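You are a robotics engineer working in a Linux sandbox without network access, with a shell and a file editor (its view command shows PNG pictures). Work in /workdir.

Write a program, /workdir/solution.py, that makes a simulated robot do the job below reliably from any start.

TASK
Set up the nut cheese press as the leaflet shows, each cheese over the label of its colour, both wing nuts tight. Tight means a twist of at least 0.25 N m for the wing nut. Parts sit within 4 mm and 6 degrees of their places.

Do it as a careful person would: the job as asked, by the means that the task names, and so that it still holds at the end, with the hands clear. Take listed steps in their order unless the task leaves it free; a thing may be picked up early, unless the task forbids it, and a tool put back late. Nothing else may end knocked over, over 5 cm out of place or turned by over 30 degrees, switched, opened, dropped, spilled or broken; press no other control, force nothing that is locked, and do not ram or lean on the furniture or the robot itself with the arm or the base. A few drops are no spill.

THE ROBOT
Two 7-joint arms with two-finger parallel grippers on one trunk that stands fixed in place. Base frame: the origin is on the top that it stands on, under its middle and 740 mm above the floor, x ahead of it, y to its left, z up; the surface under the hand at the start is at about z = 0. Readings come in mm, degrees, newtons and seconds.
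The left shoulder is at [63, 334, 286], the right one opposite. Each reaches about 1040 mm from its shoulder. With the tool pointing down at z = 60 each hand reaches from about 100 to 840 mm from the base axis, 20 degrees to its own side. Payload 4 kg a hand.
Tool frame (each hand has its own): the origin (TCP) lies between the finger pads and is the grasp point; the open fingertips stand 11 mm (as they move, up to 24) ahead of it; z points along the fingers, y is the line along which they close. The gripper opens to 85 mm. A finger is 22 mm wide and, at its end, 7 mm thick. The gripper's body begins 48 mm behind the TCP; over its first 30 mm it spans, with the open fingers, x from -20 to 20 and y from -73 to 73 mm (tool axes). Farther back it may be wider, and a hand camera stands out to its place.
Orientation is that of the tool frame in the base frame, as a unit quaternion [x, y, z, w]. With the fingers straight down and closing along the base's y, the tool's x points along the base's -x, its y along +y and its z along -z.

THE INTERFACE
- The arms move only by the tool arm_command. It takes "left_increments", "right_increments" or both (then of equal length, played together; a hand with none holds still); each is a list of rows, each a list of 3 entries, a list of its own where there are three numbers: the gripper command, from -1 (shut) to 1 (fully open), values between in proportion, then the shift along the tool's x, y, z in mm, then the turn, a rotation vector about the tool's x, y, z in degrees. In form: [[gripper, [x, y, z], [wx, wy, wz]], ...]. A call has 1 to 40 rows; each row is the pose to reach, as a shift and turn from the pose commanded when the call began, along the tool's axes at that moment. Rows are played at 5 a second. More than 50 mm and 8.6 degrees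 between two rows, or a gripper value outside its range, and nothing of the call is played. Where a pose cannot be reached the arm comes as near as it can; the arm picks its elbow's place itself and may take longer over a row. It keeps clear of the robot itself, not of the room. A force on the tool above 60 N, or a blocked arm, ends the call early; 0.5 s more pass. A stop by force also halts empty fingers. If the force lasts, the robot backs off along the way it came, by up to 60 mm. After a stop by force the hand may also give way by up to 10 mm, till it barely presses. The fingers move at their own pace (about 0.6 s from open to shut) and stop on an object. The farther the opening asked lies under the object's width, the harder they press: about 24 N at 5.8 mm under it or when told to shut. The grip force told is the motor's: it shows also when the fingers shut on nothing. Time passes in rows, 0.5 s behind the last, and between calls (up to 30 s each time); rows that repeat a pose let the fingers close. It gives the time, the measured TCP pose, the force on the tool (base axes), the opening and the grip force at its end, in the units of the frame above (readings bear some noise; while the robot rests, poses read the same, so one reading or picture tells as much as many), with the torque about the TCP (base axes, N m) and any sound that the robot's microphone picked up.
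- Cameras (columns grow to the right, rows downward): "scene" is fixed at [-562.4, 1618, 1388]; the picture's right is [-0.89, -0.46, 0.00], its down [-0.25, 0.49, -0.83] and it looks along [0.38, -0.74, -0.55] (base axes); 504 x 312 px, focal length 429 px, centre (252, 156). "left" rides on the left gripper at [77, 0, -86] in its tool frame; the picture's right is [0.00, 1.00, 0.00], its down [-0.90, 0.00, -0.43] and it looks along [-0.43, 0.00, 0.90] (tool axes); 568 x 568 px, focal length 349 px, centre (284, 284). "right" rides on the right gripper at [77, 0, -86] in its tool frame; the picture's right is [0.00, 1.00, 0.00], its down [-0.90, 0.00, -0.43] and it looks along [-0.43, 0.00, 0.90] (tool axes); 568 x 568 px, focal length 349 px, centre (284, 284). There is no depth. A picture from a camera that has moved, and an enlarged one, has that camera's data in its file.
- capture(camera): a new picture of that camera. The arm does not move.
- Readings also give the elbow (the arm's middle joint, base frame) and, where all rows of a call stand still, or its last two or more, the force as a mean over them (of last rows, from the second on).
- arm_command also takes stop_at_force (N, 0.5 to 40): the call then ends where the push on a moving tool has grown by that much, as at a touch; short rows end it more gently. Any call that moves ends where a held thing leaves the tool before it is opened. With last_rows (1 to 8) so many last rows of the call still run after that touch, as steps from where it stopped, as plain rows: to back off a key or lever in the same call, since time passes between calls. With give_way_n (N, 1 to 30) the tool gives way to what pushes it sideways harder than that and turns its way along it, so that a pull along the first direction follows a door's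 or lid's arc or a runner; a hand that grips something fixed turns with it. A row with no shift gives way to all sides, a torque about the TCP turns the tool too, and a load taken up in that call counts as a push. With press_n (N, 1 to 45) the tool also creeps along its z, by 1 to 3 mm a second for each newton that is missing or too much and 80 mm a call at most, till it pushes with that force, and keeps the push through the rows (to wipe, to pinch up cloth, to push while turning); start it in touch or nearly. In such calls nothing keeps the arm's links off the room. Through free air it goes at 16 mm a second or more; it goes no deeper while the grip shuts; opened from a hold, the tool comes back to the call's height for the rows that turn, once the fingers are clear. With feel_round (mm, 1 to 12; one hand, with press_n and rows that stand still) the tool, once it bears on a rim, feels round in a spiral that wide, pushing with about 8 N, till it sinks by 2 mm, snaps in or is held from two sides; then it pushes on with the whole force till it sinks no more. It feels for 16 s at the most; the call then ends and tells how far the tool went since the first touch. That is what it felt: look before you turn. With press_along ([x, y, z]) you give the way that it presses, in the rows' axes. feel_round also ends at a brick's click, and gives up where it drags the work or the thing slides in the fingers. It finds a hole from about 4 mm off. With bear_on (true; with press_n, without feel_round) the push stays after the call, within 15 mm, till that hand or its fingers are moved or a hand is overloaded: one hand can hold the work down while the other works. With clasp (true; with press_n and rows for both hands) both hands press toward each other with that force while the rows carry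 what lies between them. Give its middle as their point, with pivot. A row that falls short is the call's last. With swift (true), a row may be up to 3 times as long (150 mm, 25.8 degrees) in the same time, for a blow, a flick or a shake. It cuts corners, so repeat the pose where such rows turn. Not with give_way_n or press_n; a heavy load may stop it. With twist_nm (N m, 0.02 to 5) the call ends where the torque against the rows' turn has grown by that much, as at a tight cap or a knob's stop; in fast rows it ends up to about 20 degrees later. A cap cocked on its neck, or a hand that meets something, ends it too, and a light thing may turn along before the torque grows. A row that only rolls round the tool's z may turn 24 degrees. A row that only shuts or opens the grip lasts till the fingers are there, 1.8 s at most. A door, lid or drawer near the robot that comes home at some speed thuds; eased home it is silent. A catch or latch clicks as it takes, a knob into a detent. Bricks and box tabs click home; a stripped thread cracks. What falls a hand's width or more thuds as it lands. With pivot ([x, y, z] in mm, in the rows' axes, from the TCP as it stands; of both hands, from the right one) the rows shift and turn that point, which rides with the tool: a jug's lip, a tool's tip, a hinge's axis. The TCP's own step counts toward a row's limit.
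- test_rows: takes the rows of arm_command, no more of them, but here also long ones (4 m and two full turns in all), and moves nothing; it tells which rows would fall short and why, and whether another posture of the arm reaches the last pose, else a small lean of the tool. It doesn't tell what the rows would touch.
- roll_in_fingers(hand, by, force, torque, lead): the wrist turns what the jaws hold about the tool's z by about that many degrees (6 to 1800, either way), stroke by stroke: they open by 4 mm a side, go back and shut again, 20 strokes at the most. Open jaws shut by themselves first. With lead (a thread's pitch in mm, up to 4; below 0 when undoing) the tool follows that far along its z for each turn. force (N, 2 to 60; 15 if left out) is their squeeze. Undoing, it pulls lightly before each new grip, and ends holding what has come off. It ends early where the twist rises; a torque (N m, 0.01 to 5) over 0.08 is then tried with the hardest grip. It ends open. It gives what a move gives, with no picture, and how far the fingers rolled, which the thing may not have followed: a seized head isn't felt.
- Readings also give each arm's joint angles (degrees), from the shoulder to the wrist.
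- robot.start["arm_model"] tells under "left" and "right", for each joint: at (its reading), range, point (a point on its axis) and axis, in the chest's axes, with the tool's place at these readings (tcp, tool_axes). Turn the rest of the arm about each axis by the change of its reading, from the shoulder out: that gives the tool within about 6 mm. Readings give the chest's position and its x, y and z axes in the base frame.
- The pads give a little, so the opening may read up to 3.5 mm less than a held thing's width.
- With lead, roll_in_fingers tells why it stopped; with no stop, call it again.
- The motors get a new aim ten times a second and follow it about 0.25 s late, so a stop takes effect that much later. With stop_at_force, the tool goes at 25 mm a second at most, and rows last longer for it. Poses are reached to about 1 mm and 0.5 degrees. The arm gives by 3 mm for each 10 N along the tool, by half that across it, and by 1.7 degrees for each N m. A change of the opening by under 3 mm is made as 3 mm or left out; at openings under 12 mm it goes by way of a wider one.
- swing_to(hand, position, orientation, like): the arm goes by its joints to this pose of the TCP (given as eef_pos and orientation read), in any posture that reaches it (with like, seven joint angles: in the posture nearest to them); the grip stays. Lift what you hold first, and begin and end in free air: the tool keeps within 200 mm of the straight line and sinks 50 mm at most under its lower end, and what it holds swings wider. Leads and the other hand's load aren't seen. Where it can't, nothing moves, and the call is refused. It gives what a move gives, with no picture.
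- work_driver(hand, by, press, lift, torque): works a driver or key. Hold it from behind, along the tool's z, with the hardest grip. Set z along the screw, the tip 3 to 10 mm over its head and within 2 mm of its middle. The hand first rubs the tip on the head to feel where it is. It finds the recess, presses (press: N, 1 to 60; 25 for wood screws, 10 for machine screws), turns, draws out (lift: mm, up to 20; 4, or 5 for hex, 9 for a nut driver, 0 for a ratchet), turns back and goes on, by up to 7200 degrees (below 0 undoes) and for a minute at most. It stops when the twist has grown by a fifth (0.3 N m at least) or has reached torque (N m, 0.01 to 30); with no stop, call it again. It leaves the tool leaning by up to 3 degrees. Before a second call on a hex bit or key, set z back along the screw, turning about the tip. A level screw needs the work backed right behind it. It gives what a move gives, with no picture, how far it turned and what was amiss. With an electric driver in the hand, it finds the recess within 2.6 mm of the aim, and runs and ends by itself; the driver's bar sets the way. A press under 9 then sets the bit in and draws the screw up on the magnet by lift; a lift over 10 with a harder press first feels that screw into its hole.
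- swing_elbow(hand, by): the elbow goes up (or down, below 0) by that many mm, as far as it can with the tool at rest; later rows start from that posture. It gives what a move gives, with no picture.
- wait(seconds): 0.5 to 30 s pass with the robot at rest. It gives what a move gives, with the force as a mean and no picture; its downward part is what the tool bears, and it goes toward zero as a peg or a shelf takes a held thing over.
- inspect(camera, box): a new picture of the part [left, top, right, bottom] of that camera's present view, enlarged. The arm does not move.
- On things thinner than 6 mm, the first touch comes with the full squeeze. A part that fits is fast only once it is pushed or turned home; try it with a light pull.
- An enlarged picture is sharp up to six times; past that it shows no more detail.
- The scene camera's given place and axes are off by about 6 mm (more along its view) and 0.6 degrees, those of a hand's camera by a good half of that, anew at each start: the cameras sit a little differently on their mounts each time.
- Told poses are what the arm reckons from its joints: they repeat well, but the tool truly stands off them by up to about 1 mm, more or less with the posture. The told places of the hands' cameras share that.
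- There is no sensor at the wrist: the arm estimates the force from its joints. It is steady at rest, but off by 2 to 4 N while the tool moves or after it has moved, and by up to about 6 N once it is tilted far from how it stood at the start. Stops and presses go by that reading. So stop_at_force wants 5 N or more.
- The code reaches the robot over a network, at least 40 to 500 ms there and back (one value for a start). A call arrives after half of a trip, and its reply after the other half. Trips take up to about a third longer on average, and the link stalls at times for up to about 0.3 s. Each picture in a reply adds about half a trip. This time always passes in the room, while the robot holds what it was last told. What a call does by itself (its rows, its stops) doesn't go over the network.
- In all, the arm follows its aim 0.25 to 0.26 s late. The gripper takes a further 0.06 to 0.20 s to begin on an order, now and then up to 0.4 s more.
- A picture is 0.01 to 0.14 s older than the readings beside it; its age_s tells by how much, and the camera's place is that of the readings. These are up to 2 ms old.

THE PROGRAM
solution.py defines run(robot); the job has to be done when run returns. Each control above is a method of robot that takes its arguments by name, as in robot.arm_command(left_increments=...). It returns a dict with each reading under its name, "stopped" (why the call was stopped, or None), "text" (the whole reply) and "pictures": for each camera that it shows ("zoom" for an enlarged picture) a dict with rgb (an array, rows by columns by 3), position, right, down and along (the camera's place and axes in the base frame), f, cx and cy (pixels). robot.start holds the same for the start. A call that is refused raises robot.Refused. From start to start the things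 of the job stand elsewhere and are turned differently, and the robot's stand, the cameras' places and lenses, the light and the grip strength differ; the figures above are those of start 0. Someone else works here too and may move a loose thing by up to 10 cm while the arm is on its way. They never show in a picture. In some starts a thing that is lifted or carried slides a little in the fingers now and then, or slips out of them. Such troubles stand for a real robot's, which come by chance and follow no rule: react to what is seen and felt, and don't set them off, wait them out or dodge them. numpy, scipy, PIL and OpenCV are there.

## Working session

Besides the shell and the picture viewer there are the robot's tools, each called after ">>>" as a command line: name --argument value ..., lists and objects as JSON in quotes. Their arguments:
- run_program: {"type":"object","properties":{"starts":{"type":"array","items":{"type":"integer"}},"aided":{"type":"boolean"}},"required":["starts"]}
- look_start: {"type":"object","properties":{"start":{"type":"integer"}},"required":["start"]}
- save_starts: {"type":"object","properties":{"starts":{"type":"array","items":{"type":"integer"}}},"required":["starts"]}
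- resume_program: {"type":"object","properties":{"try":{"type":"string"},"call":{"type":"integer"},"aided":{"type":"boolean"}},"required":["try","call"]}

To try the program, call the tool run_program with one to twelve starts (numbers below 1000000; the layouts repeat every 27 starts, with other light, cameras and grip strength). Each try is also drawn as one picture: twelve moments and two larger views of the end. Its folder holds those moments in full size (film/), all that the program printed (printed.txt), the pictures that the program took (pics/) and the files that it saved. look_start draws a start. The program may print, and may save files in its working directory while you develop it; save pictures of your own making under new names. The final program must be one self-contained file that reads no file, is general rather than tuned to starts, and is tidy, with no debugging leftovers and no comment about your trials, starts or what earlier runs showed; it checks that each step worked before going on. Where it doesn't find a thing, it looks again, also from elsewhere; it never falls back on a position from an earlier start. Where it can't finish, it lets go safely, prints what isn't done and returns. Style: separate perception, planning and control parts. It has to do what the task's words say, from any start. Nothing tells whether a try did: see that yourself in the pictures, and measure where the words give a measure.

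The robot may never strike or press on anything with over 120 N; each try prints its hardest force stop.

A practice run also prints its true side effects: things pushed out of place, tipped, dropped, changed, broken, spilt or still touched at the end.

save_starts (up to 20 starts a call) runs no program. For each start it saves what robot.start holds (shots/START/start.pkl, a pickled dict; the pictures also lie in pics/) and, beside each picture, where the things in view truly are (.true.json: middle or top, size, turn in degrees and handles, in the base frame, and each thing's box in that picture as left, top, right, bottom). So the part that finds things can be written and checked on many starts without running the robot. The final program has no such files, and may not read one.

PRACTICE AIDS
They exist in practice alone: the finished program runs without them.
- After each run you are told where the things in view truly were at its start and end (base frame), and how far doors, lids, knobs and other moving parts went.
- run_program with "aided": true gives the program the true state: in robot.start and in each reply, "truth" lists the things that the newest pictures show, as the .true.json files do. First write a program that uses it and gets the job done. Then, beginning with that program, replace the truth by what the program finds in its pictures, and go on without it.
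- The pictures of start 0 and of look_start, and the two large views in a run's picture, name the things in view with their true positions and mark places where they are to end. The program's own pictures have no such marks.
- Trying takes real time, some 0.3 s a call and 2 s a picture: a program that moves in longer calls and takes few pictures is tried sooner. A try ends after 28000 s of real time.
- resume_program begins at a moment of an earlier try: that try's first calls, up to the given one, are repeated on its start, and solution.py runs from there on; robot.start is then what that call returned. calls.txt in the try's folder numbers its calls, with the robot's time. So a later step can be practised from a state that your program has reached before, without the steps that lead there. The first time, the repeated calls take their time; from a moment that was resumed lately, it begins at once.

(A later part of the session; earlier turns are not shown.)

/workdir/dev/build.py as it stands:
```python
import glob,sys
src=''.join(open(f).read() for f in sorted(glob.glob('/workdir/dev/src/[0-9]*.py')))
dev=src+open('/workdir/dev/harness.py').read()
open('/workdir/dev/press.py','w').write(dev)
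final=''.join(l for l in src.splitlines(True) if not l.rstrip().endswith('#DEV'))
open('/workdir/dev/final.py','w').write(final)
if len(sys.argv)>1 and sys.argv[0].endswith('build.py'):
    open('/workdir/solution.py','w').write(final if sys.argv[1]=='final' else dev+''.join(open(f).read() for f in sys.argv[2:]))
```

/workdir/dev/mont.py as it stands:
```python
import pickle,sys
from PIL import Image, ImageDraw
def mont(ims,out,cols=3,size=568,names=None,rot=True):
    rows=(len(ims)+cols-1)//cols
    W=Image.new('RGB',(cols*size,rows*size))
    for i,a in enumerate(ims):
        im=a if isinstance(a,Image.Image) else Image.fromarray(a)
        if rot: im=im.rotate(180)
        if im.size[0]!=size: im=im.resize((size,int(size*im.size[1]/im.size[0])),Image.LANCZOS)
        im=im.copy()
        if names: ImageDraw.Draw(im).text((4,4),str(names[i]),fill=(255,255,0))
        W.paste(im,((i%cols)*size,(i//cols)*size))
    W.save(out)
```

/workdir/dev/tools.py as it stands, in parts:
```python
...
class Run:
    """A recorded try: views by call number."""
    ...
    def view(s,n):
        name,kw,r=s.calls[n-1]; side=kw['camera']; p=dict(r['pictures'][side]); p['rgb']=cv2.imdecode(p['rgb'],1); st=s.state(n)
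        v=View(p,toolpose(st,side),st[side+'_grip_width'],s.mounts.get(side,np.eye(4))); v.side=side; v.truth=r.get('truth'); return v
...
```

```bash
cd /workdir && for s in 0 3 5 9 10 15 16 17; do echo START $s; grep -E "=====|MISHAP|real|base not" runs/010_start$s/log.txt | cut -c1-110 | tr '\n' ';' | sed 's/===== //g' | cut -c1-1300; echo; done; grep -h "err" runs/010_start3/log.txt | head -5
```

```text
START 0
#18 drip pan;#34 drain plate;#51 drain plate;#62 drain plate;#73 mould;#84 mould;#95 mould;#106 cheese;#118 cheese;#129 cheese;#140 plunger;#151 plunger;#162 plunger;#174 bar;#174 MISHAP the fingers have no room at the bar;#180 MISHAP the fingers have no room at the bar;#185 MISHAP the fingers have no room at the bar;#190 MISHAP the fingers have no room at the bar;#196 MISHAP the fingers have no room at the bar;#201 MISHAP the fingers have no room at the bar;#206 MISHAP the fingers have no room at the bar;#211 real 1091 s;

START 3
#19 drip pan;#32 drain plate;#49 drain plate;#55 MISHAP stopped in row 16 (left hand): the held thing left the tool; the commanded pose is now the measured;#71 drain plate;#82 mould;#93 mould;#104 mould;#115 cheese;#127 cheese;#138 cheese;#149 plunger;#160 plunger;#171 plunger;#182 bar;#194 spring;#208 spring;#221 wing nut;#272 wing nut;#275 MISHAP the wing nut is not where it was;#280 MISHAP the fingers have no room at the wing nut;#285 MISHAP the fingers have no room at the wing nut;#290 MISHAP the fingers have no room at the wing nut;#295 MISHAP the fingers have no room at the wing nut;#300 MISHAP the fingers have no room at the wing nut;#305 MISHAP the fingers have no room at the wing nut;#310 real 2118 s;

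START 5
#18 drip pan;#36 drain plate;#48 drain plate;#59 drain plate;#70 mould;#81 mould;#92 mould;#103 cheese;#105 MISHAP the cheese is not where it was;#122 cheese;#133 cheese;#144 plunger;#155 plunger;#166 plunger;#178 bar;#190 spring;#202 spring;#214 wing nut;#266 wing nut;#269 MISHAP the wing nut is not where it was;#274 MISHAP the fingers have no room at the wing nut;#291 base not seen;#293 base not seen;#301 base not seen;#310 base not seen;#319 base not seen;#326 MISHAP the wing nut does not catch the thread;#334 MISHAP the fingers have no room at the wing nut;#340 MISHAP the fingers have no room at the wing nut;#353 base not seen;#361 base not seen;#370 base not seen;#379 base not seen;#386 MISHAP the wing nut does not catch the thread;#402 base not seen;#410 base not seen;#419 base not seen;#428 base not seen;#435 MISHAP the wing nut does not catch the thread;#443 real 3386 s;

START 9
#18 drip pan;#30 drain plate;#42 drain plate;#59 drain plate;#70 mould;#81 mould;#92 mould;#103 cheese;#115 cheese;#126 cheese;#137 plunger;#163 plunger;#174 plunger;#186 bar;#207 MISHAP the fingers have no room at the bar;#251 real 1379 s;

START 10
#18 drip pan;#31 drain plate;#43 drain plate;#54 drain plate;#65 mould;#76 mould;#87 mould;#98 cheese;#110 cheese;#121 cheese;#132 plunger;#143 plunger;#154 plunger;#165 bar;#171 MISHAP stopped in row 7 (right hand): the held thing left the tool; the commanded pose is now the measure;#189 spring;#195 MISHAP stopped in row 6 (right hand): the held thing left the tool; the commanded pose is now the measure;#212 spring;#224 wing nut;#276 wing nut;#279 MISHAP the wing nut is not where it was;#292 base not seen;#299 MISHAP the wing nut slipped out;#308 MISHAP the fingers have no room at the wing nut;#313 MISHAP the fingers have no room at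 the wing nut;#318 MISHAP the fingers have no room at the wing nut;#323 MISHAP the fingers have no room at the wing nut;#328 MISHAP the fingers have no room at the wing nut;#333 real 2464 s;

START 15
#18 drip pan;#24 MISHAP stopped in row 19 (left hand): the held thing left the tool; the commanded pose is now the measured;#48 base not seen;#53 base not seen;#59 base not seen;#63 MISHAP the drip pan does not go in;#63 real 531 s;

START 16
#18 drip pan;#30 drain plate;#37 MISHAP stopped in row 13 (left hand): the held thing left the tool; the commanded pose is now the measured;#53 drain plate;#64 drain plate;#75 mould;#86 mould;#97 mould;#108 cheese;#120 cheese;#131 cheese;#142 plunger;#153 plunger;#164 plunger;#175 bar;#187 spring;#199 spring;#211 wing nut;#263 wing nut;#266 MISHAP the wing nut is not where it was;#278 base not seen;#286 base not seen;#295 base not seen;#304 base not seen;#311 MISHAP the wing nut does not catch the thread;#311 real 2132 s;

START 17
#18 drip pan;#36 drain plate;#48 drain plate;#59 drain plate;#70 mould;#81 mould;#92 mould;#103 cheese;#115 cheese;#126 cheese;#138 plunger;#149 plunger;#160 plunger;#171 bar;#183 spring;#195 spring;#207 wing nut;#259 wing nut;#262 MISHAP the wing nut is not where it was;#275 base not seen;#283 base not seen;#292 base not seen;#301 base not seen;#308 MISHAP the wing nut does not catch the thread;#315 MISHAP the fingers have no room at the wing nut;#327 base not seen;#335 base not seen;#344 base not seen;#353 base not seen;#355 base not seen;#362 MISHAP the wing nut does not catch the thread;#362 real 2506 s;

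#22 follow drip pan 0.81 [454.52 280.2    4.  ] [-0.11  0.38  0.  ] | err [-0.5  0.2 -0.5] tilt 0
#27 held drip pan 0.69 [-0.09 -0.27  0.26] [-0.    0.41 -0.  ] | err [-0.8  0.3 -0.1] tilt 0
#27 follow slab 0.89 [344.34 -22.04   0.  ] [-0.78 -1.08  0.  ] | err [-0.7 -2.  -0.2] tilt 0
#30 held drip pan 0.61 [0.44 0.15 0.86] [-0.  0. -0.] | err [ 0.2  0.1 -1.6] tilt 1
#32 check drip pan 0.71 [0.67 0.6  0.81] 1.24 | err [-0.  -0.3 -1.6] tilt 1
```

```bash
cd /workdir && awk '/===== drip pan/{f=1} f' runs/010_start15/log.txt | grep -v "fallen" | cut -c1-215
```

```text
#18 ===== drip pan
#18 grasp drip pan 2.30 [455.19 267.9   24.06 269.85  -0.     0.  ]
#19    l t=54.2 n=5 [455.6 268.2 131.2 269.8   0.1   0.2] e [ 0.41  0.3  -0.14] [ 0.1  0.2 -0. ] w 85.20 0.20 F [-0.8  1.2  1.6] Tz 0.34 sw -10 q7 -84 
#20 follow drip pan 0.81 [455.14 280.46   4.  ] [-0.08  0.56  0.  ] | err [ 0.1  0.5 -0.5] tilt 0
#21    l t=56.4 n=2 [455.7 268.1  49.9 269.7   0.2   0.3] e [ 0.97 -0.06 -0.3 ] [ 0.2  0.3 -0.3] w 85.20 0.20 F [-0.8  2.  -1.2] Tz 0.27 sw -10 q7 -78 
#22    l t=58.4 n=6 [455.2 268.5  24.1 269.8   0.1   0.2] e [ 1.03 -0.02 -0.26] [ 0.1  0.2 -0.2] w 85.20 0.00 F [-2.2  1.   0.6] Tz 0.26 sw -10 q7 -77 stop_at_force
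#23    l t=60.1 n=1 [455.3 268.6  24.6 269.7   0.    0.2] e [1.13 0.08 0.24] [ 0.   0.2 -0.3] w 76.00 32.60 F [-0.2 -0.7  0.5] Tz 0.16 sw -10 q7 -76 
#24    l t=66.7 n=20 [370.4 -32.3  62.3 269.7  -0.1  -0.1] e [25.05 -0.34  4.5 ] [-0.1 -0.2 -0.2] w 69.50 0.00 F [-0.7  0.  -0.8] Tz 0.01 sw -15 q7 -119  stopped in row 19 (left hand): the held thing left the tool; 
#24 MISHAP stopped in row 19 (left hand): the held thing left the tool; the commanded pose is now the measured one
#25    l t=68.4 n=3 [370.1 -32.3  92.7 269.7  -0.2   0. ] e [-0.3  0.   0.4] [-0.2 -0.2 -0.2] w 85.20 0.00 F [-0.2  0.9  0.8] Tz 0.07 sw -15 q7 -120 
#26    l t=70.3 n=5 [370.4   4.9 167.2 269.7  -0.1   0.1] e [-0.08  0.36  0.46] [-0.1  0.1 -0.3] w 85.20 0.00 F [ 0.1 -0.5 -0.1] Tz 0.21 sw -14 q7 -120 
#28    l t=75.0 n=16 [391.8 -32.9 166.4 149.8   0.2  -0.2] e [-0.33  0.06 -0.34] [ 0.2 -0.2 -0.2] w 85.20 0.00 F [-0.1 -0.7 -1.4] Tz 0.35 sw 3 q7 -19 
#29 check drip pan 0.27 [ 0.2   0.49 -5.53] 1.33 | err [-69.7   1.4 -15. ] tilt 2
#29 sought drip pan 0.42 [417.06  45.81  31.75] 0.00 | err [ 2.1 66.8 -5.2] tilt 2
#29 grasp drip pan 2.40 [417.05  57.81  43.26  90.07   0.     0.  ]
#30    l t=83.5 n=10 [416.8  57.9 150.7  89.8   0.1  -0.4] e [-0.25  0.09  0.16] [ 0.1 -0.4 -0.2] w 85.20 0.00 F [ 0.3 -0.3 -0.4] Tz 0.22 sw 11 q7 42 
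#31 follow drip pan 0.43 [415.24  45.03  23.2 ] [-1.82 -0.78  0.  ] | err [ 0.2 66.  -5.2] tilt 2
#31 stray wing nut 0.13 0.43 
#32    l t=88.6 n=11 [420.1 380.8 229.7  90.   -0.2  -0.1] e [ 0.1  0.8 -0.3] [-0.2 -0.1 -0.1] w 85.20 0.00 F [-1.5  0.  -3.6] Tz 0.11 sw 4 q7 96 
#33    r t=92.6 n=14 [372.7 133.8 154.6 209.8  -0.2   0.3] e [0.83 0.13 1.01] [-0.2  0.3 -0.2] w 85.20 0.00 F [-0.9 -2.2  0.2] Tz -0.06 sw -16 q7 -37 
#35    r t=98.3 n=21 [350.4  96.  153.8  90.    0.1   0.2] e [ 0.18 -0.17  0.21] [0.1 0.2 0. ] w 85.20 0.20 F [-0.4  0.6  1.5] Tz -0.20 sw 4 q7 -141 
#37    r t=113.3 n=3 [350.   95.8 253.8  90.    0.2   0.2] e [-0.22 -0.37  0.21] [0.2 0.2 0. ] w 85.20 0.00 F [-1.1 -0.4 -0.5] Tz 0.02 sw 4 q7 -142 
#39    r t=117.9 n=16 [372.4 133.7 253.8 209.9  -0.2   0.3] e [0.53 0.03 0.21] [-0.2  0.3 -0.1] w 85.20 0.00 F [-1.4 -1.   0. ] Tz -0.11 sw -15 q7 -34 
#40 sought wing nut 0.45 [557.39  34.86  83.52] 0.00 
#40 grasp drip pan 1.21 [415.17  57.03  43.26  90.36   0.     0.  ]
#41    r t=137.7 n=14 [ 419.2 -380.2  228.8  209.8    0.1    0.3] e [-0.8 -0.2 -1.2] [ 0.1  0.3 -0.2] w 85.20 0.00 F [-0.5 -1.7  0.6] Tz -0.06 sw -3 q7 36 
#42    l t=140.8 n=11 [415.2  56.8 150.3  90.   -0.1  -0.1] e [ 0.03 -0.23 -0.24] [-0.1 -0.1 -0.4] w 85.20 0.10 F [1.3 0.  0.1] Tz 0.23 sw 10 q7 43 
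#43 follow drip pan 0.44 [414.98  44.92  23.2 ] [-0.26 -0.12  0.  ] | err [-0.  65.9 -5.2] tilt 2
#44    l t=143.4 n=2 [414.9  57.1  69.5  90.5  -0.1  -0.1] e [ 0.02 -0.05 -0.  ] [-0.1 -0.1 -0.2] w 85.20 0.00 F [-1.2 -1.5 -0.1] Tz 0.23 sw 10 q7 40 
#45    l t=145.4 n=6 [415.3  56.8  43.5  90.5  -0.1  -0.1] e [ 0.4  -0.16  0.24] [-0.1 -0.1 -0.2] w 85.20 0.00 F [ 0.1 -0.6 -0.4] Tz 0.21 sw 10 q7 39 stop_at_force
#46    l t=146.8 n=1 [415.3  56.8  43.5  90.5  -0.2  -0.1] e [ 0.4  -0.16  0.24] [-0.2 -0.1 -0.2] w 76.40 32.80 F [ 0.1 -0.3  0.8] Tz 0.20 sw 10 q7 39 
#47    l t=150.5 n=11 [345.8  -8.1  57.5  90.2  -0.5  -0.3] e [0.53 0.12 0.  ] [-0.2 -0.2 -0.1] w 76.00 26.90 F [-0.4  2.4 -2. ] Tz 0.30 sw 11 q7 26 
#48 held drip pan 0.15 [-0.1   0.06 12.05] [-0.02  8.61 -0.01] | err [  0.9  44.  -67.2] tilt 44
#48 follow slab 0.34 [345.39 -19.16   0.  ] [0.04 0.94 0.  ] | err [ 0.4  0.8 -0.2] tilt 0
#48 follow slab 0.34 [345.39 -19.16   0.  ] [0.04 0.94 0.  ] | err [ 0.4  0.8 -0.2] tilt 0
#48 base not seen
#49    l t=154.5 n=1 [345.4  -9.4  53.8  89.8  -0.7  -0.2] e [ 0.73 -1.14  5.35] [-0.5 -0.2 -0.6] w 76.00 26.70 F [-0.7  1.3  7.5] Tz 0.05 sw 11 q7 26 
#49 entry [ -0.09   1.35 -14.6 ] 0.47
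#50    l t=155.8 n=6 [345.4  -8.4  53.7  90.   -0.5  -0.3] e [ 0.09 -0.35 16.5 ] [-0.2 -0.2 -0.5] w 76.00 27.10 F [ 0.1 -0.8 -2.3] Tz 0.28 sw 11 q7 26 stop_at_force stopped in row 2 (left hand): the force on the too
#50 seat drip pan [ -0.16   0.27 -14.45] [ 0.1 -0.8 -2.3]
#51 held drip pan 0.15 [-0.22  0.06 11.34] [-0.02  6.97 -0.01] | err [  0.5  42.8 -68.3] tilt 45
#52    l t=158.8 n=1 [344.5  -6.3  56.9  90.5  -0.2  -0.2] e [-0.77  1.92 -0.6 ] [ 0.  -0.2  0.2] w 76.00 26.30 F [-0.3 -0.5 -2.2] Tz 0.19 sw 11 q7 25 
#53 held drip pan 0.12 [ 0.2   0.03 12.17] [-0.    0.51 -0.  ] | err [ -0.3  43.6 -69. ] tilt 45
#53 follow slab 0.35 [345.5  -19.26   0.  ] [0.16 0.84 0.  ] | err [ 0.5  0.7 -0.2] tilt 0
#53 follow slab 0.35 [345.5  -19.26   0.  ] [0.16 0.84 0.  ] | err [ 0.5  0.7 -0.2] tilt 0
#53 base not seen
#54    l t=162.9 n=1 [345.2  -8.3  53.5  90.2  -0.5  -0.3] e [ 0.03 -0.08  5.  ] [-0.2 -0.2  0. ] w 76.00 26.90 F [-1.2  3.8  7.8] Tz 0.27 sw 11 q7 25 
#54 entry [  0.01   0.17 -14.25] 0.14
#55    l t=164.2 n=6 [345.3  -8.1  53.7  90.2  -0.4  -0.2] e [ 0.09  0.03 16.45] [-0.2 -0.2  0. ] w 76.00 27.00 F [ 0.4  0.9 -0.1] Tz 0.16 sw 11 q7 25 stop_at_force stopped in row 2 (left hand): the force on the too
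#55 seat drip pan [ -0.06  -0.06 -14.43] [ 0.4  0.9 -0.1]
#56 held drip pan 0.17 [-0.05  0.03 11.69] [-0.02  7.32 -0.01] | err [  0.4  42.9 -68.7] tilt 45
#57    l t=183.6 n=2 [346.4  -7.2  53.1  92.7  -0.7  -0.1] e [ 1.1  0.9 -0.6] [-0.5  0.   2.5] w 76.00 27.20 F [-1.6 -0.4  3.4] Tz 0.33 sw 11 q7 24 press_n press_along feel_round the left tool went since the first t
#58    l t=185.0 n=2 [346.   -7.1  54.2  91.5  -0.2  -0.3] e [ 0.73  1.12 -3.3 ] [ 0.1 -0.2  1.2] w 76.00 26.80 F [-0.9  2.3 -0.4] Tz 0.16 sw 11 q7 24 
#59 held drip pan 0.15 [-0.1   0.04 11.3 ] [-0.02  8.08 -0.01] | err [ -0.6  44.1 -67.9] tilt 45
#59 follow slab 0.38 [344.68 -18.97   0.  ] [-0.67  1.13  0.  ] | err [-0.3  1.  -0.2] tilt 0
#59 follow slab 0.38 [344.68 -18.97   0.  ] [-0.67  1.13  0.  ] | err [-0.3  1.  -0.2] tilt 0
#59 base not seen
#60    l t=188.9 n=1 [346.   -8.2  52.8  90.5  -0.3  -0.2] e [1.06 0.05 4.28] [-0.2  0.2  0.2] w 76.00 27.00 F [-0.5  3.6  6.6] Tz 0.28 sw 11 q7 25 
#60 entry [ -0.8    0.01 -13.52] -0.18
#61    l t=190.3 n=6 [344.9  -8.3  53.2  90.5  -0.2  -0.2] e [-0.3  -0.11 15.92] [0.  0.2 0.2] w 76.00 26.30 F [-0.7  0.1 -1.2] Tz 0.23 sw 11 q7 25 stop_at_force stopped in row 3 (left hand): the force on the tool c
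#61 seat drip pan [  0.3    0.05 -13.88] [-0.7  0.1 -1.2]
#62 held drip pan 0.16 [0.19 0.03 8.75] [-0.02  8.31 -0.01] | err [  0.   42.6 -66.3] tilt 45
#63    l t=209.5 n=2 [346.6  -6.8  52.5  94.9  -1.6  -0.2] e [ 1.7  1.5 -0.7] [-1.5  0.2  4.6] w 76.00 26.70 F [-1.7  4.4  3.8] Tz -0.06 sw 11 q7 22 press_n press_along feel_round the left tool went since the first 
#63 MISHAP the drip pan does not go in
#63 real 531 s
```

View /workdir/runs/010_start15/film.png

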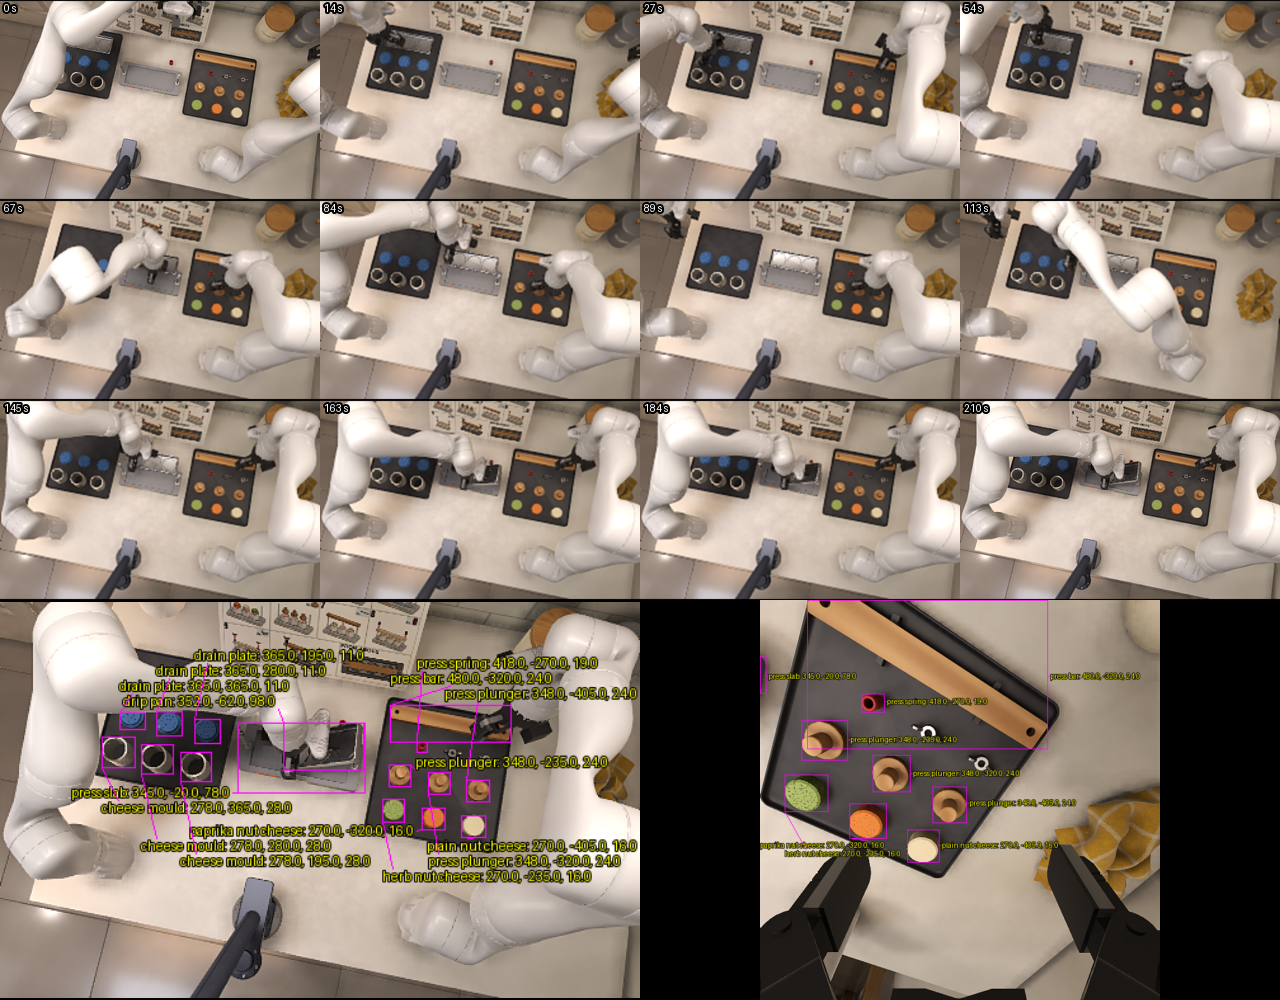

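```bash
cd /workdir && cat dev/src/4_search.py dev/tools.py
```

```text
def overhead(views, xs, ys, height, colour):
    """The views laid on a level plane and summed up, as four maps: the two parts of the edge normal
    at twice its angle, the likeness to the colour, and how many views show the spot."""
    plane = grid(xs, ys, [height]).reshape(len(xs), len(ys), 3)
    maps = np.zeros((4, len(xs), len(ys)), np.float32)
    for view in views:
        pixels = view.project(plane)
        blur = max(0.6, 0.5 * (xs[1] - xs[0]) * view.focal / (view.eye[2] - height))
        rgb = sample(cv2.GaussianBlur(view.rgb, (0, 0), blur), pixels)
        gx, gy = (cv2.Sobel(rgb, -1, 1 - dy, dy, scale=1 / 8) for dy in (1, 0))
        xx, xy, yy = (np.einsum('ijk,ijk->ij', a, b) / 3 for a, b in ((gx, gx), (gx, gy), (gy, gy)))
        norm = xx + yy + (2 + 0.025 * rgb[..., 1]) ** 2
        shown = cv2.erode(sample(view.clear, pixels), np.ones((3, 3), np.uint8))
        maps += shown * np.array([(xx - yy) / norm, 2 * xy / norm, likeness(sample(view.tints, pixels), colour),
                                  np.ones_like(norm)])
    return maps


def thinned(points, count):
    return points[np.unique(np.linspace(0, len(points) - 1, count).astype(int))]


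def search(shape, views, area, rests, count):
    """The likeliest poses of the shape over the area, a pair of corners; it lies in one of the `rests`."""
    cell = np.clip(shape.radius / 20, 1.25, 4)
    rim = int(np.linalg.norm(shape.skin, axis=1).max() / cell) + 2
    xs, ys = (np.arange(low - rim * cell, high + rim * cell, cell) for low, high in np.transpose(area))
    maps = functools.lru_cache(None)(lambda level: overhead(views, xs, ys, level * 2 * cell, shape.colour))

    def maps_at(point):
        i, j = rim + np.round(point[:2] / cell).astype(int)
        return maps(round(point[2] / 2 / cell))[:, i:i + len(xs) - 2 * rim, j:j + len(ys) - 2 * rim]

    def score(pose, edges):
        flat = unit(edges[:, 3:] @ pose[:2, :3].T)
        weights = 1 / ((flat @ flat.T) ** 2).sum(1)     # so that each direction counts the same
        match, cover = 0, 0.4 * float(weights.sum())
        for point, (x, y), weight in zip(apply(pose, edges[:, :3]), flat.tolist(), weights.tolist()):
            cos, sin, _, shown = maps_at(point)
            match, cover = match + weight * (y * y - x * x) * cos - weight * 2 * x * y * sin, cover + weight * shown
        alike, shown = sum(maps_at(point)[2:] for point in apply(pose, thinned(shape.paint, 10)))
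        return match / cover * (0.15 + alike / (shown + 2))

    poses, best, which = [], 0, 0
    for rest in rests:
        above = rest[:3, 3] + 1000 * UP
        points, tangents = shape.edges(apply(inverse(rest), above))
        seen = unhidden(apply(rest, points), above, [Thing('', shape, rest)]) & (np.abs(tangents @ rest[2, :3]) < 0.9)
        edges = thinned(np.hstack([points, tangents])[seen], 48)
        period = shape.symmetry if abs(rest[2, 2]) > 0.9 else 360
        for yaw in np.arange(0, period or 1, np.degrees(1.5 * cell / shape.radius)):
            poses.append(rigid(turn=yaw * UP) @ rest)
            scores = score(poses[-1], edges)
            best, which = np.maximum(best, scores), np.where(scores > best, len(poses) - 1, which)
    found = []
    for _ in range(count):
        i, j = np.unravel_index(np.argmax(best), best.shape)
        if best[i, j] > 0.08:
            found.append(shifted(poses[which[i, j]], (xs[rim + i], ys[rim + j], 0)))
        cv2.circle(best, (int(j), int(i)), int(14 / cell), 0, -1)
    return found


GOOD_FIT = 0.42


def freedom_of(thing):
    """How far a thing that was seen before may be off, as it rests on its support."""
    shows_turn = thing.shape.symmetry or 20 < lean_of(thing.pose) < 160
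    return leeway((2.5, 2.5, 0), (0, 0, 250 / thing.shape.radius if shows_turn else 0))


def settled(guess, views, others, freedom):
    """The guess fitted again and again, as long as its fit grows."""
    best = fitted(guess, views, others, freedom)
    for _ in range(2):
        if 0.25 < best.fit < 0.6:
            best = max(best, fitted(best, views, others, freedom), key=lambda thing: thing.fit)
    return best


def overlap(thing, other):
    """Whether the two would take up the same room."""
    first, second = sorted((thing, other), key=lambda t: t.shape.radius)
    local = apply(inverse(second.pose) @ first.pose, first.shape.skin[::5])
    inside = np.all((local > second.shape.low + 3) & (local < second.shape.high - 3), axis=1)
    if second.shape is SLAB:
        inside &= local[:, 2] < 16
    elif not second.shape.symmetry:
        inside &= np.hypot(*local[:, :2].T) < second.shape.radius - 3
    return inside.mean() > 0.1


def calibrate(views, shapes, area):
    """The camera's true seat on the hand, from views of a tray with three things of each of the shapes."""
    things = [Thing('', shape, pose)
              for shape in shapes for pose in search(shape, views, area, [rigid(TRAY_FLOOR * UP)], 3)]
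    refine(things, views, [], leeway((3, 3, 0)), (7, 5, 4, 3, 2, 1.5), leeway((1.5, 1.5, 4), 0.3))
    things = [thing for thing in things if thing.fit > 0.3]
    refine(things, views, [], leeway((1, 1, 0)), (2, 1.5, 1, 1), leeway((0.7, 0.7, 2), 0.15))
    log('mount', views[0].mount[:3, 3], turn_of(views[0].mount), [round(t.fit, 2) for t in things])  #DEV
    return views[0].mount


def read_labels(slab, views, others):
    """The tints of the three labels on the slab's side, in the order of SLOTS; None if they don't show."""
    for side in (-1, 1):
        patches = [apply(slab.pose, grid(slot + np.array([-19, -17, 17, 19]), [52 * side], (9, 12, 15)))
                   for slot in SLOTS]
        tints = [tints_at(patch, views, [slab, *others]) for patch in patches]
        if min(map(len, tints)) >= 6:
            tints = np.array([np.median(tint, axis=0) for tint in tints])
            if np.ptp(tints, axis=0).max() > 0.25:
                return tints
    return None


def matched(cheeses, labels):
    """The cheeses in the order of the labels that are nearest to their tints."""
    _, order = linear_sum_assignment([[((label - cheese.tint) ** 2).sum() for cheese in cheeses] for label in labels])
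    return [cheeses[k] for k in order]


class Terrain:
    """A map of the heights of the things on the counter and of what stands behind and beside them."""
    CELL, CORNER, SIZE = 1.5, np.array([0.0, -780.0]), (540, 1000)

    def __init__(self, things):
        x, y = np.indices(self.SIZE) * self.CELL + self.CORNER[:, None, None]
        leaflet = np.clip((x - 528) * np.tan(np.radians(60)), 0, 280) * ((y > -262) & (y < 200))
        jars, cloth = 200 * ((x > 605) & (np.abs(y) > 300)), 40 * (y < -565)
        self.heights = np.max([leaflet, jars, cloth], axis=0).astype(np.float32)
        for thing in things:
            points = apply(thing.pose, thing.shape.fine_skin)
            np.maximum.at(self.heights, self.cells(points), points[:, 2])
        self.widened = {}

    def cells(self, points):
        return tuple(np.clip((points[:, :2] - self.CORNER) / self.CELL + 0.5, 0, np.array(self.SIZE) - 1).astype(int).T)

    def rise(self, points, margin):
        """How far the points would have to rise to clear all that stands within `margin` of them."""
        if margin not in self.widened:
            size = 2 * round(margin / self.CELL) + 1
            self.widened[margin] = cv2.dilate(self.heights, cv2.getStructuringElement(cv2.MORPH_ELLIPSE, (size, size)))
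        return (self.widened[margin][self.cells(points)] - points[:, 2]).max()


class Scene:
    """What is known of the things on the counter.  `press` lists the slab and the parts that sit on it."""

    def __init__(self):
        self.fixtures, self.things, self.press = [], [], []

    def all(self, shape):
        return [thing for thing in self.things if thing.shape is shape]

    def besides(self, *things):
        return [other for other in self.things if other not in things]

    def terrain(self, *without):
        return Terrain(self.fixtures + self.besides(*without))

    def floor_at(self, point):
        on_tray = any(thing.shape is TRAY and thing.contains([[*point[:2], 2]])[0] for thing in self.fixtures)
        return TRAY_FLOOR if on_tray else 0.0

    def add_tray(self, views, area, with_rails):
        for pose in search(TRAY, views, area, [np.eye(4)], 1):
            tray = Thing('tray', TRAY, pose)
            tray = settled(tray, views, [], freedom_of(tray))
            log('tray', tray.fit, tray.pose[:3, 3], bearing(tray.pose[:3, 0]))  #DEV
            self.fixtures.append(tray)
            if with_rails:
                facing_away = rigid(tray.pose[:3, 3], wrapped(bearing(tray.pose[:3, 0]), 180) * UP)
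                self.fixtures.append(Thing('rails', RAILS, facing_away))

    def find(self, name, shape, count, views, area, others):
        """Up to `count` things of the shape that stand upright in the area, clear of the others."""
        heights = (4, 12, 20) if shape is BAR else (0,) if shape is SLAB else (TRAY_FLOOR,)
        found = []
        for pose in search(shape, views, area, [rigid(height * UP) for height in heights], count + 6):
            guess = Thing(name, shape, pose)
            if sum(thing.fit > 0.58 for thing in found) == count or any(overlap(guess, t) for t in others):
                continue
            if shape is BAR:
                trial = settled(guess, views, others, leeway((4, 4, 4), (18, 4, 2), pose[:3, :3]))
            else:
                pose[2, 3] = self.floor_at(pose[:3, 3])
                trial = settled(guess, views, others, freedom_of(guess))
            log('find', name, trial.fit, trial.pose[:3, 3], turn_of(trial.pose))  #DEV
            rivals = [thing for thing in found if overlap(trial, thing)]
            if trial.fit > max([GOOD_FIT] + [rival.fit for rival in rivals]):
                found = [thing for thing in found if thing not in rivals] + [trial]
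        return sorted(found, key=lambda thing: -thing.fit)[:count]

    def find_fallen(self, name, shape, views, area, others):
        """A list of the one thing of the shape, if any, that lies in the area: upright, askew or tipped over,
        on the counter or on other things."""
        terrain = Terrain(self.fixtures + others)
        solid = [other for other in others if not (other.shape is PAN and other in self.press)]
        tops = {round(apply(part.pose, part.shape.height * UP)[2]) for part in self.press[1:]}
        found = []
        for levels in ([2], [12, 23, *tops]):
            for rest in shape.rests:
                for pose in search(shape, views, area, [shifted(rest, level * UP) for level in levels], 6):
                    guess = Thing(name, shape, pose)
                    if any(overlap(guess, other) for other in solid):
                        continue
                    trial = fitted(guess, views, others, leeway(3, 9))
                    rise = terrain.rise(apply(trial.pose, shape.skin), 0)
                    level = Thing(name, shape, shifted(pose, terrain.rise(apply(pose, shape.skin), 0) * UP))
                    level = fitted(level, views, others, freedom_of(level))
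                    log('fallen', name, levels[0], trial.fit, trial.middle, lean_of(trial.pose), rise, 'level', level.fit, level.middle)  #DEV
                    found += [level, trial] if -5 < rise < 12 and trial.fit > level.fit + 0.04 else [level]
                    if found[-1].fit > 0.65:
                        return found[-1:]
        return sorted((thing for thing in found if thing.fit > GOOD_FIT), key=lambda thing: thing.fit)[-1:]

    def discover(self, name, shape, count, views, area, thorough):
        """Add things of the shape till there are `count`; tell whether there are."""
        if len(self.all(shape)) < count:
            self.things += self.find(name, shape, count - len(self.all(shape)), views, area, self.things)
        for _ in range(thorough * (count - len(self.all(shape)))):
            self.things += self.find_fallen(name, shape, views, area, self.things)
        return len(self.all(shape)) == count

    def move(self, thing, pose):
        """Set a thing's pose; the press moves as a whole."""
        motion = pose @ inverse(thing.pose)
        for other in self.press if thing in self.press else [thing]:
            other.pose = motion @ other.pose

    def follow(self, thing, views):
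        """Correct the pose of a thing that is about where it was; tell whether it is."""
        seen = fitted(thing, views, self.besides(thing), freedom_of(thing))
        log('follow', thing.name, seen.fit, seen.pose[:3, 3], seen.pose[:3, 3] - thing.pose[:3, 3], truth_gap(seen))  #DEV
        if seen.fit > GOOD_FIT:
            self.move(thing, seen.pose)
        return seen.fit > GOOD_FIT

    def strays(self, view):
        """The things that the view should show plainly, but doesn't."""
        strays = []
        for thing in self.besides(*self.press[1:]):
            others, ghost = self.besides(thing), Thing(thing.name, thing.shape, thing.pose)
            shown, whole = len(visible_edges(thing, view, others)[0]), len(thing.shape.edges(1000 * UP)[0])
            if shown > 0.4 * whole and thing.shape.radius > 20 * view.pixel_size(thing.middle):
                refine([ghost], [view], others, freedom_of(thing), (4, 2.5, 1.5, 1))
                if ghost.fit < 0.3 and fitted(thing, [view], others, freedom_of(thing)).fit < 0.3:
                    strays.append(thing)
                    log('stray', thing.name, ghost.fit, shown / whole, truth_gap(thing))  #DEV
        return strays

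    def seek(self, thing, views, area):
        """Find a thing anew in the area; tell whether it is there."""
        if thing in self.press:
            found = self.find(thing.name, thing.shape, 1, views, area, self.besides(*self.press))
        else:
            found = self.find_fallen(thing.name, thing.shape, views, area, self.besides(thing))
        for seen in found:
            log('sought', thing.name, seen.fit, seen.middle, lean_of(seen.pose), truth_gap(seen))  #DEV
            turned_round = thing.shape.symmetry and seen.pose[:3, 0] @ thing.pose[:3, 0] < 0
            self.move(thing, seen.pose @ rigid(turn=180 * bool(turned_round) * UP))
        return bool(found)

    def sits(self, part, pose, views):
        """Whether the views show the part at this pose."""
        seen = fitted(Thing(part.name, part.shape, pose), views, self.besides(part), leeway(1.5, (1.5, 1.5, 1)))
        off = (seen.pose - pose)[:3, 3]
        log('check', part.name, seen.fit, off, lean_of(seen.pose), truth_gap(seen))  #DEV
        return seen.fit > GOOD_FIT and np.hypot(*off[:2]) < 3.5 and abs(off[2]) < 2.8 and lean_of(seen.pose) < 5
import glob, pickle, sys, numpy as np, cv2, os
from scipy.spatial.transform import Rotation as Rot
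sys.path.insert(0,'/workdir/dev')
import build
from press import *
import press
from mont import mont
np.set_printoptions(precision=2,suppress=True,linewidth=200)
def toolpose(rep,side):
    T=np.eye(4); T[:3,:3]=Rot.from_quat(rep[side+'_orientation']).as_matrix(); T[:3,3]=rep[side+'_eef_pos']; return T
def side_of(pic,rep): return min(('left','right'),key=lambda s:np.linalg.norm(np.array(rep[s+'_eef_pos'])-pic['position']))
def load(path,mounts=None):
    out={}
    for n,pic,rep in pickle.load(open(path,'rb')):
        s=side_of(pic,rep); v=View(pic,toolpose(rep,s),rep[s+'_grip_width'],mounts[s] if mounts else np.eye(4)); v.side=s; v.rep=rep; out[n]=v
    return out
def draw(view,things,others=(),scale=2,crop=None,hand=False,size=None):
    im=view.rgb.astype(np.uint8); o=np.zeros(2)
    if crop is not None:
        u=view.project(np.asarray(crop[0],float)); h=int(crop[1]/view.pixel_size(crop[0])*view.focal/view.focal); o=np.round(u-h); 
        im=cv2.getRectSubPix(im,(2*h,2*h),tuple((o+h-.5).tolist())); scale=(size or 600)/(2*h)
    im=cv2.resize(im,None,fx=scale,fy=scale,interpolation=cv2.INTER_CUBIC)
    for t in things:
        P,_=visible_edges(t,view,[x for x in list(things)+list(others) if x is not t])
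        for u in (view.project(apply(t.pose,P))-o)*scale-.5: cv2.circle(im,tuple(np.round(u*16).astype(int).tolist()),16,(0,255,0) if t.shape.colour!='cheese' else (255,0,255),-1,cv2.LINE_AA,4)
    if hand:
        for s in view.hand.shape.solids:
            L=apply(view.to_camera,apply(view.hand.pose,s.skin(4))); L=L[L[:,2]>20]
            if len(L)>2: cv2.polylines(im,[cv2.convexHull(((view.to_pixels(L)-o)*scale).astype(np.int32))],True,(255,255,0),1)
    return im
M15={'left':rigid([-0.51,-1.15,0.4],[0.04,-0.32,0.1]),'right':rigid([-0.52,-0.31,5.18],[-0.06,0.23,-0.11])}
KIND={'slab':SLAB,'pan':PAN,'plate':PLATE,'mould':MOULD,'nut cheese':CHEESE,'plunger':PLUNGER,'bar':BAR,'spring':SPRING}
def true_things(truth):
    out=[]
    for t in truth:
        sh=[v for k,v in KIND.items() if k in t['name']]
        if not sh: continue
        z=t['foot_top_z'][0]
        th=Thing(t['name'],sh[0],rigid((*t['centre'][:2],z),(0,0,t['yaw']))); th.true=t; out.append(th)
    return out
MF=(1.5,1.5,4,.3,.3,.3)
import re
class Run:
    """A recorded try: views by call number."""
    def __init__(s,name):
        s.dir='/workdir/runs/'+name; s.start,s.calls=pickle.load(open(s.dir+'/calls.pkl','rb')); s.log=open(s.dir+'/log.txt').read().split('\n')
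        s.mounts={}
        for side,l in zip(('left','right'),[l for l in s.log if ' mount ' in l]):
            a=re.findall(r'\[([^\]]*)\]',l); s.mounts[side]=rigid(*[np.array(x.split(),float) for x in a[:2]])
    def state(s,n):
        for k in range(n-1,-1,-1):
            if 'left_eef_pos' in s.calls[k][2]: return s.calls[k][2]
        return s.start
    def view(s,n):
        name,kw,r=s.calls[n-1]; side=kw['camera']; p=dict(r['pictures'][side]); p['rgb']=cv2.imdecode(p['rgb'],1); st=s.state(n)
        v=View(p,toolpose(st,side),st[side+'_grip_width'],s.mounts.get(side,np.eye(4))); v.side=side; v.truth=r.get('truth'); return v
    def looks(s): return [k+1 for k,c in enumerate(s.calls) if c[0]=='capture']
```

```bash
cd /workdir && grep "fallen drip" runs/010_start15/log.txt | cut -c1-160; cat > /tmp/b1.py <<'E'
import sys; sys.path.insert(0,'/workdir/dev')
from tools import *
r=Run('010_start15')
ims=[r.view(n).rgb.astype(np.uint8) for n in (27,29,31,48)]
print([t for t in r.view(29).truth if 'pan' in t['name']])
cv2.imwrite('/tmp/m.png',np.vstack([np.hstack(ims[:2]),np.hstack(ims[2:])])[...,::-1])
E
python /tmp/b1.py
```

```text
#29 fallen drip pan 12 0.44 [416.69  45.81  31.44] 2.33 -0.37 level 0.42 [417.06  45.81  31.75]
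[{'name': 'drip pan', 'centre': [415.0, -21.0, 37.0], 'size': [206.0, 76.0, 18.0], 'yaw': -90.0, 'tilt': 2, 'foot_top_z': [24.0, 49.0]}]
```

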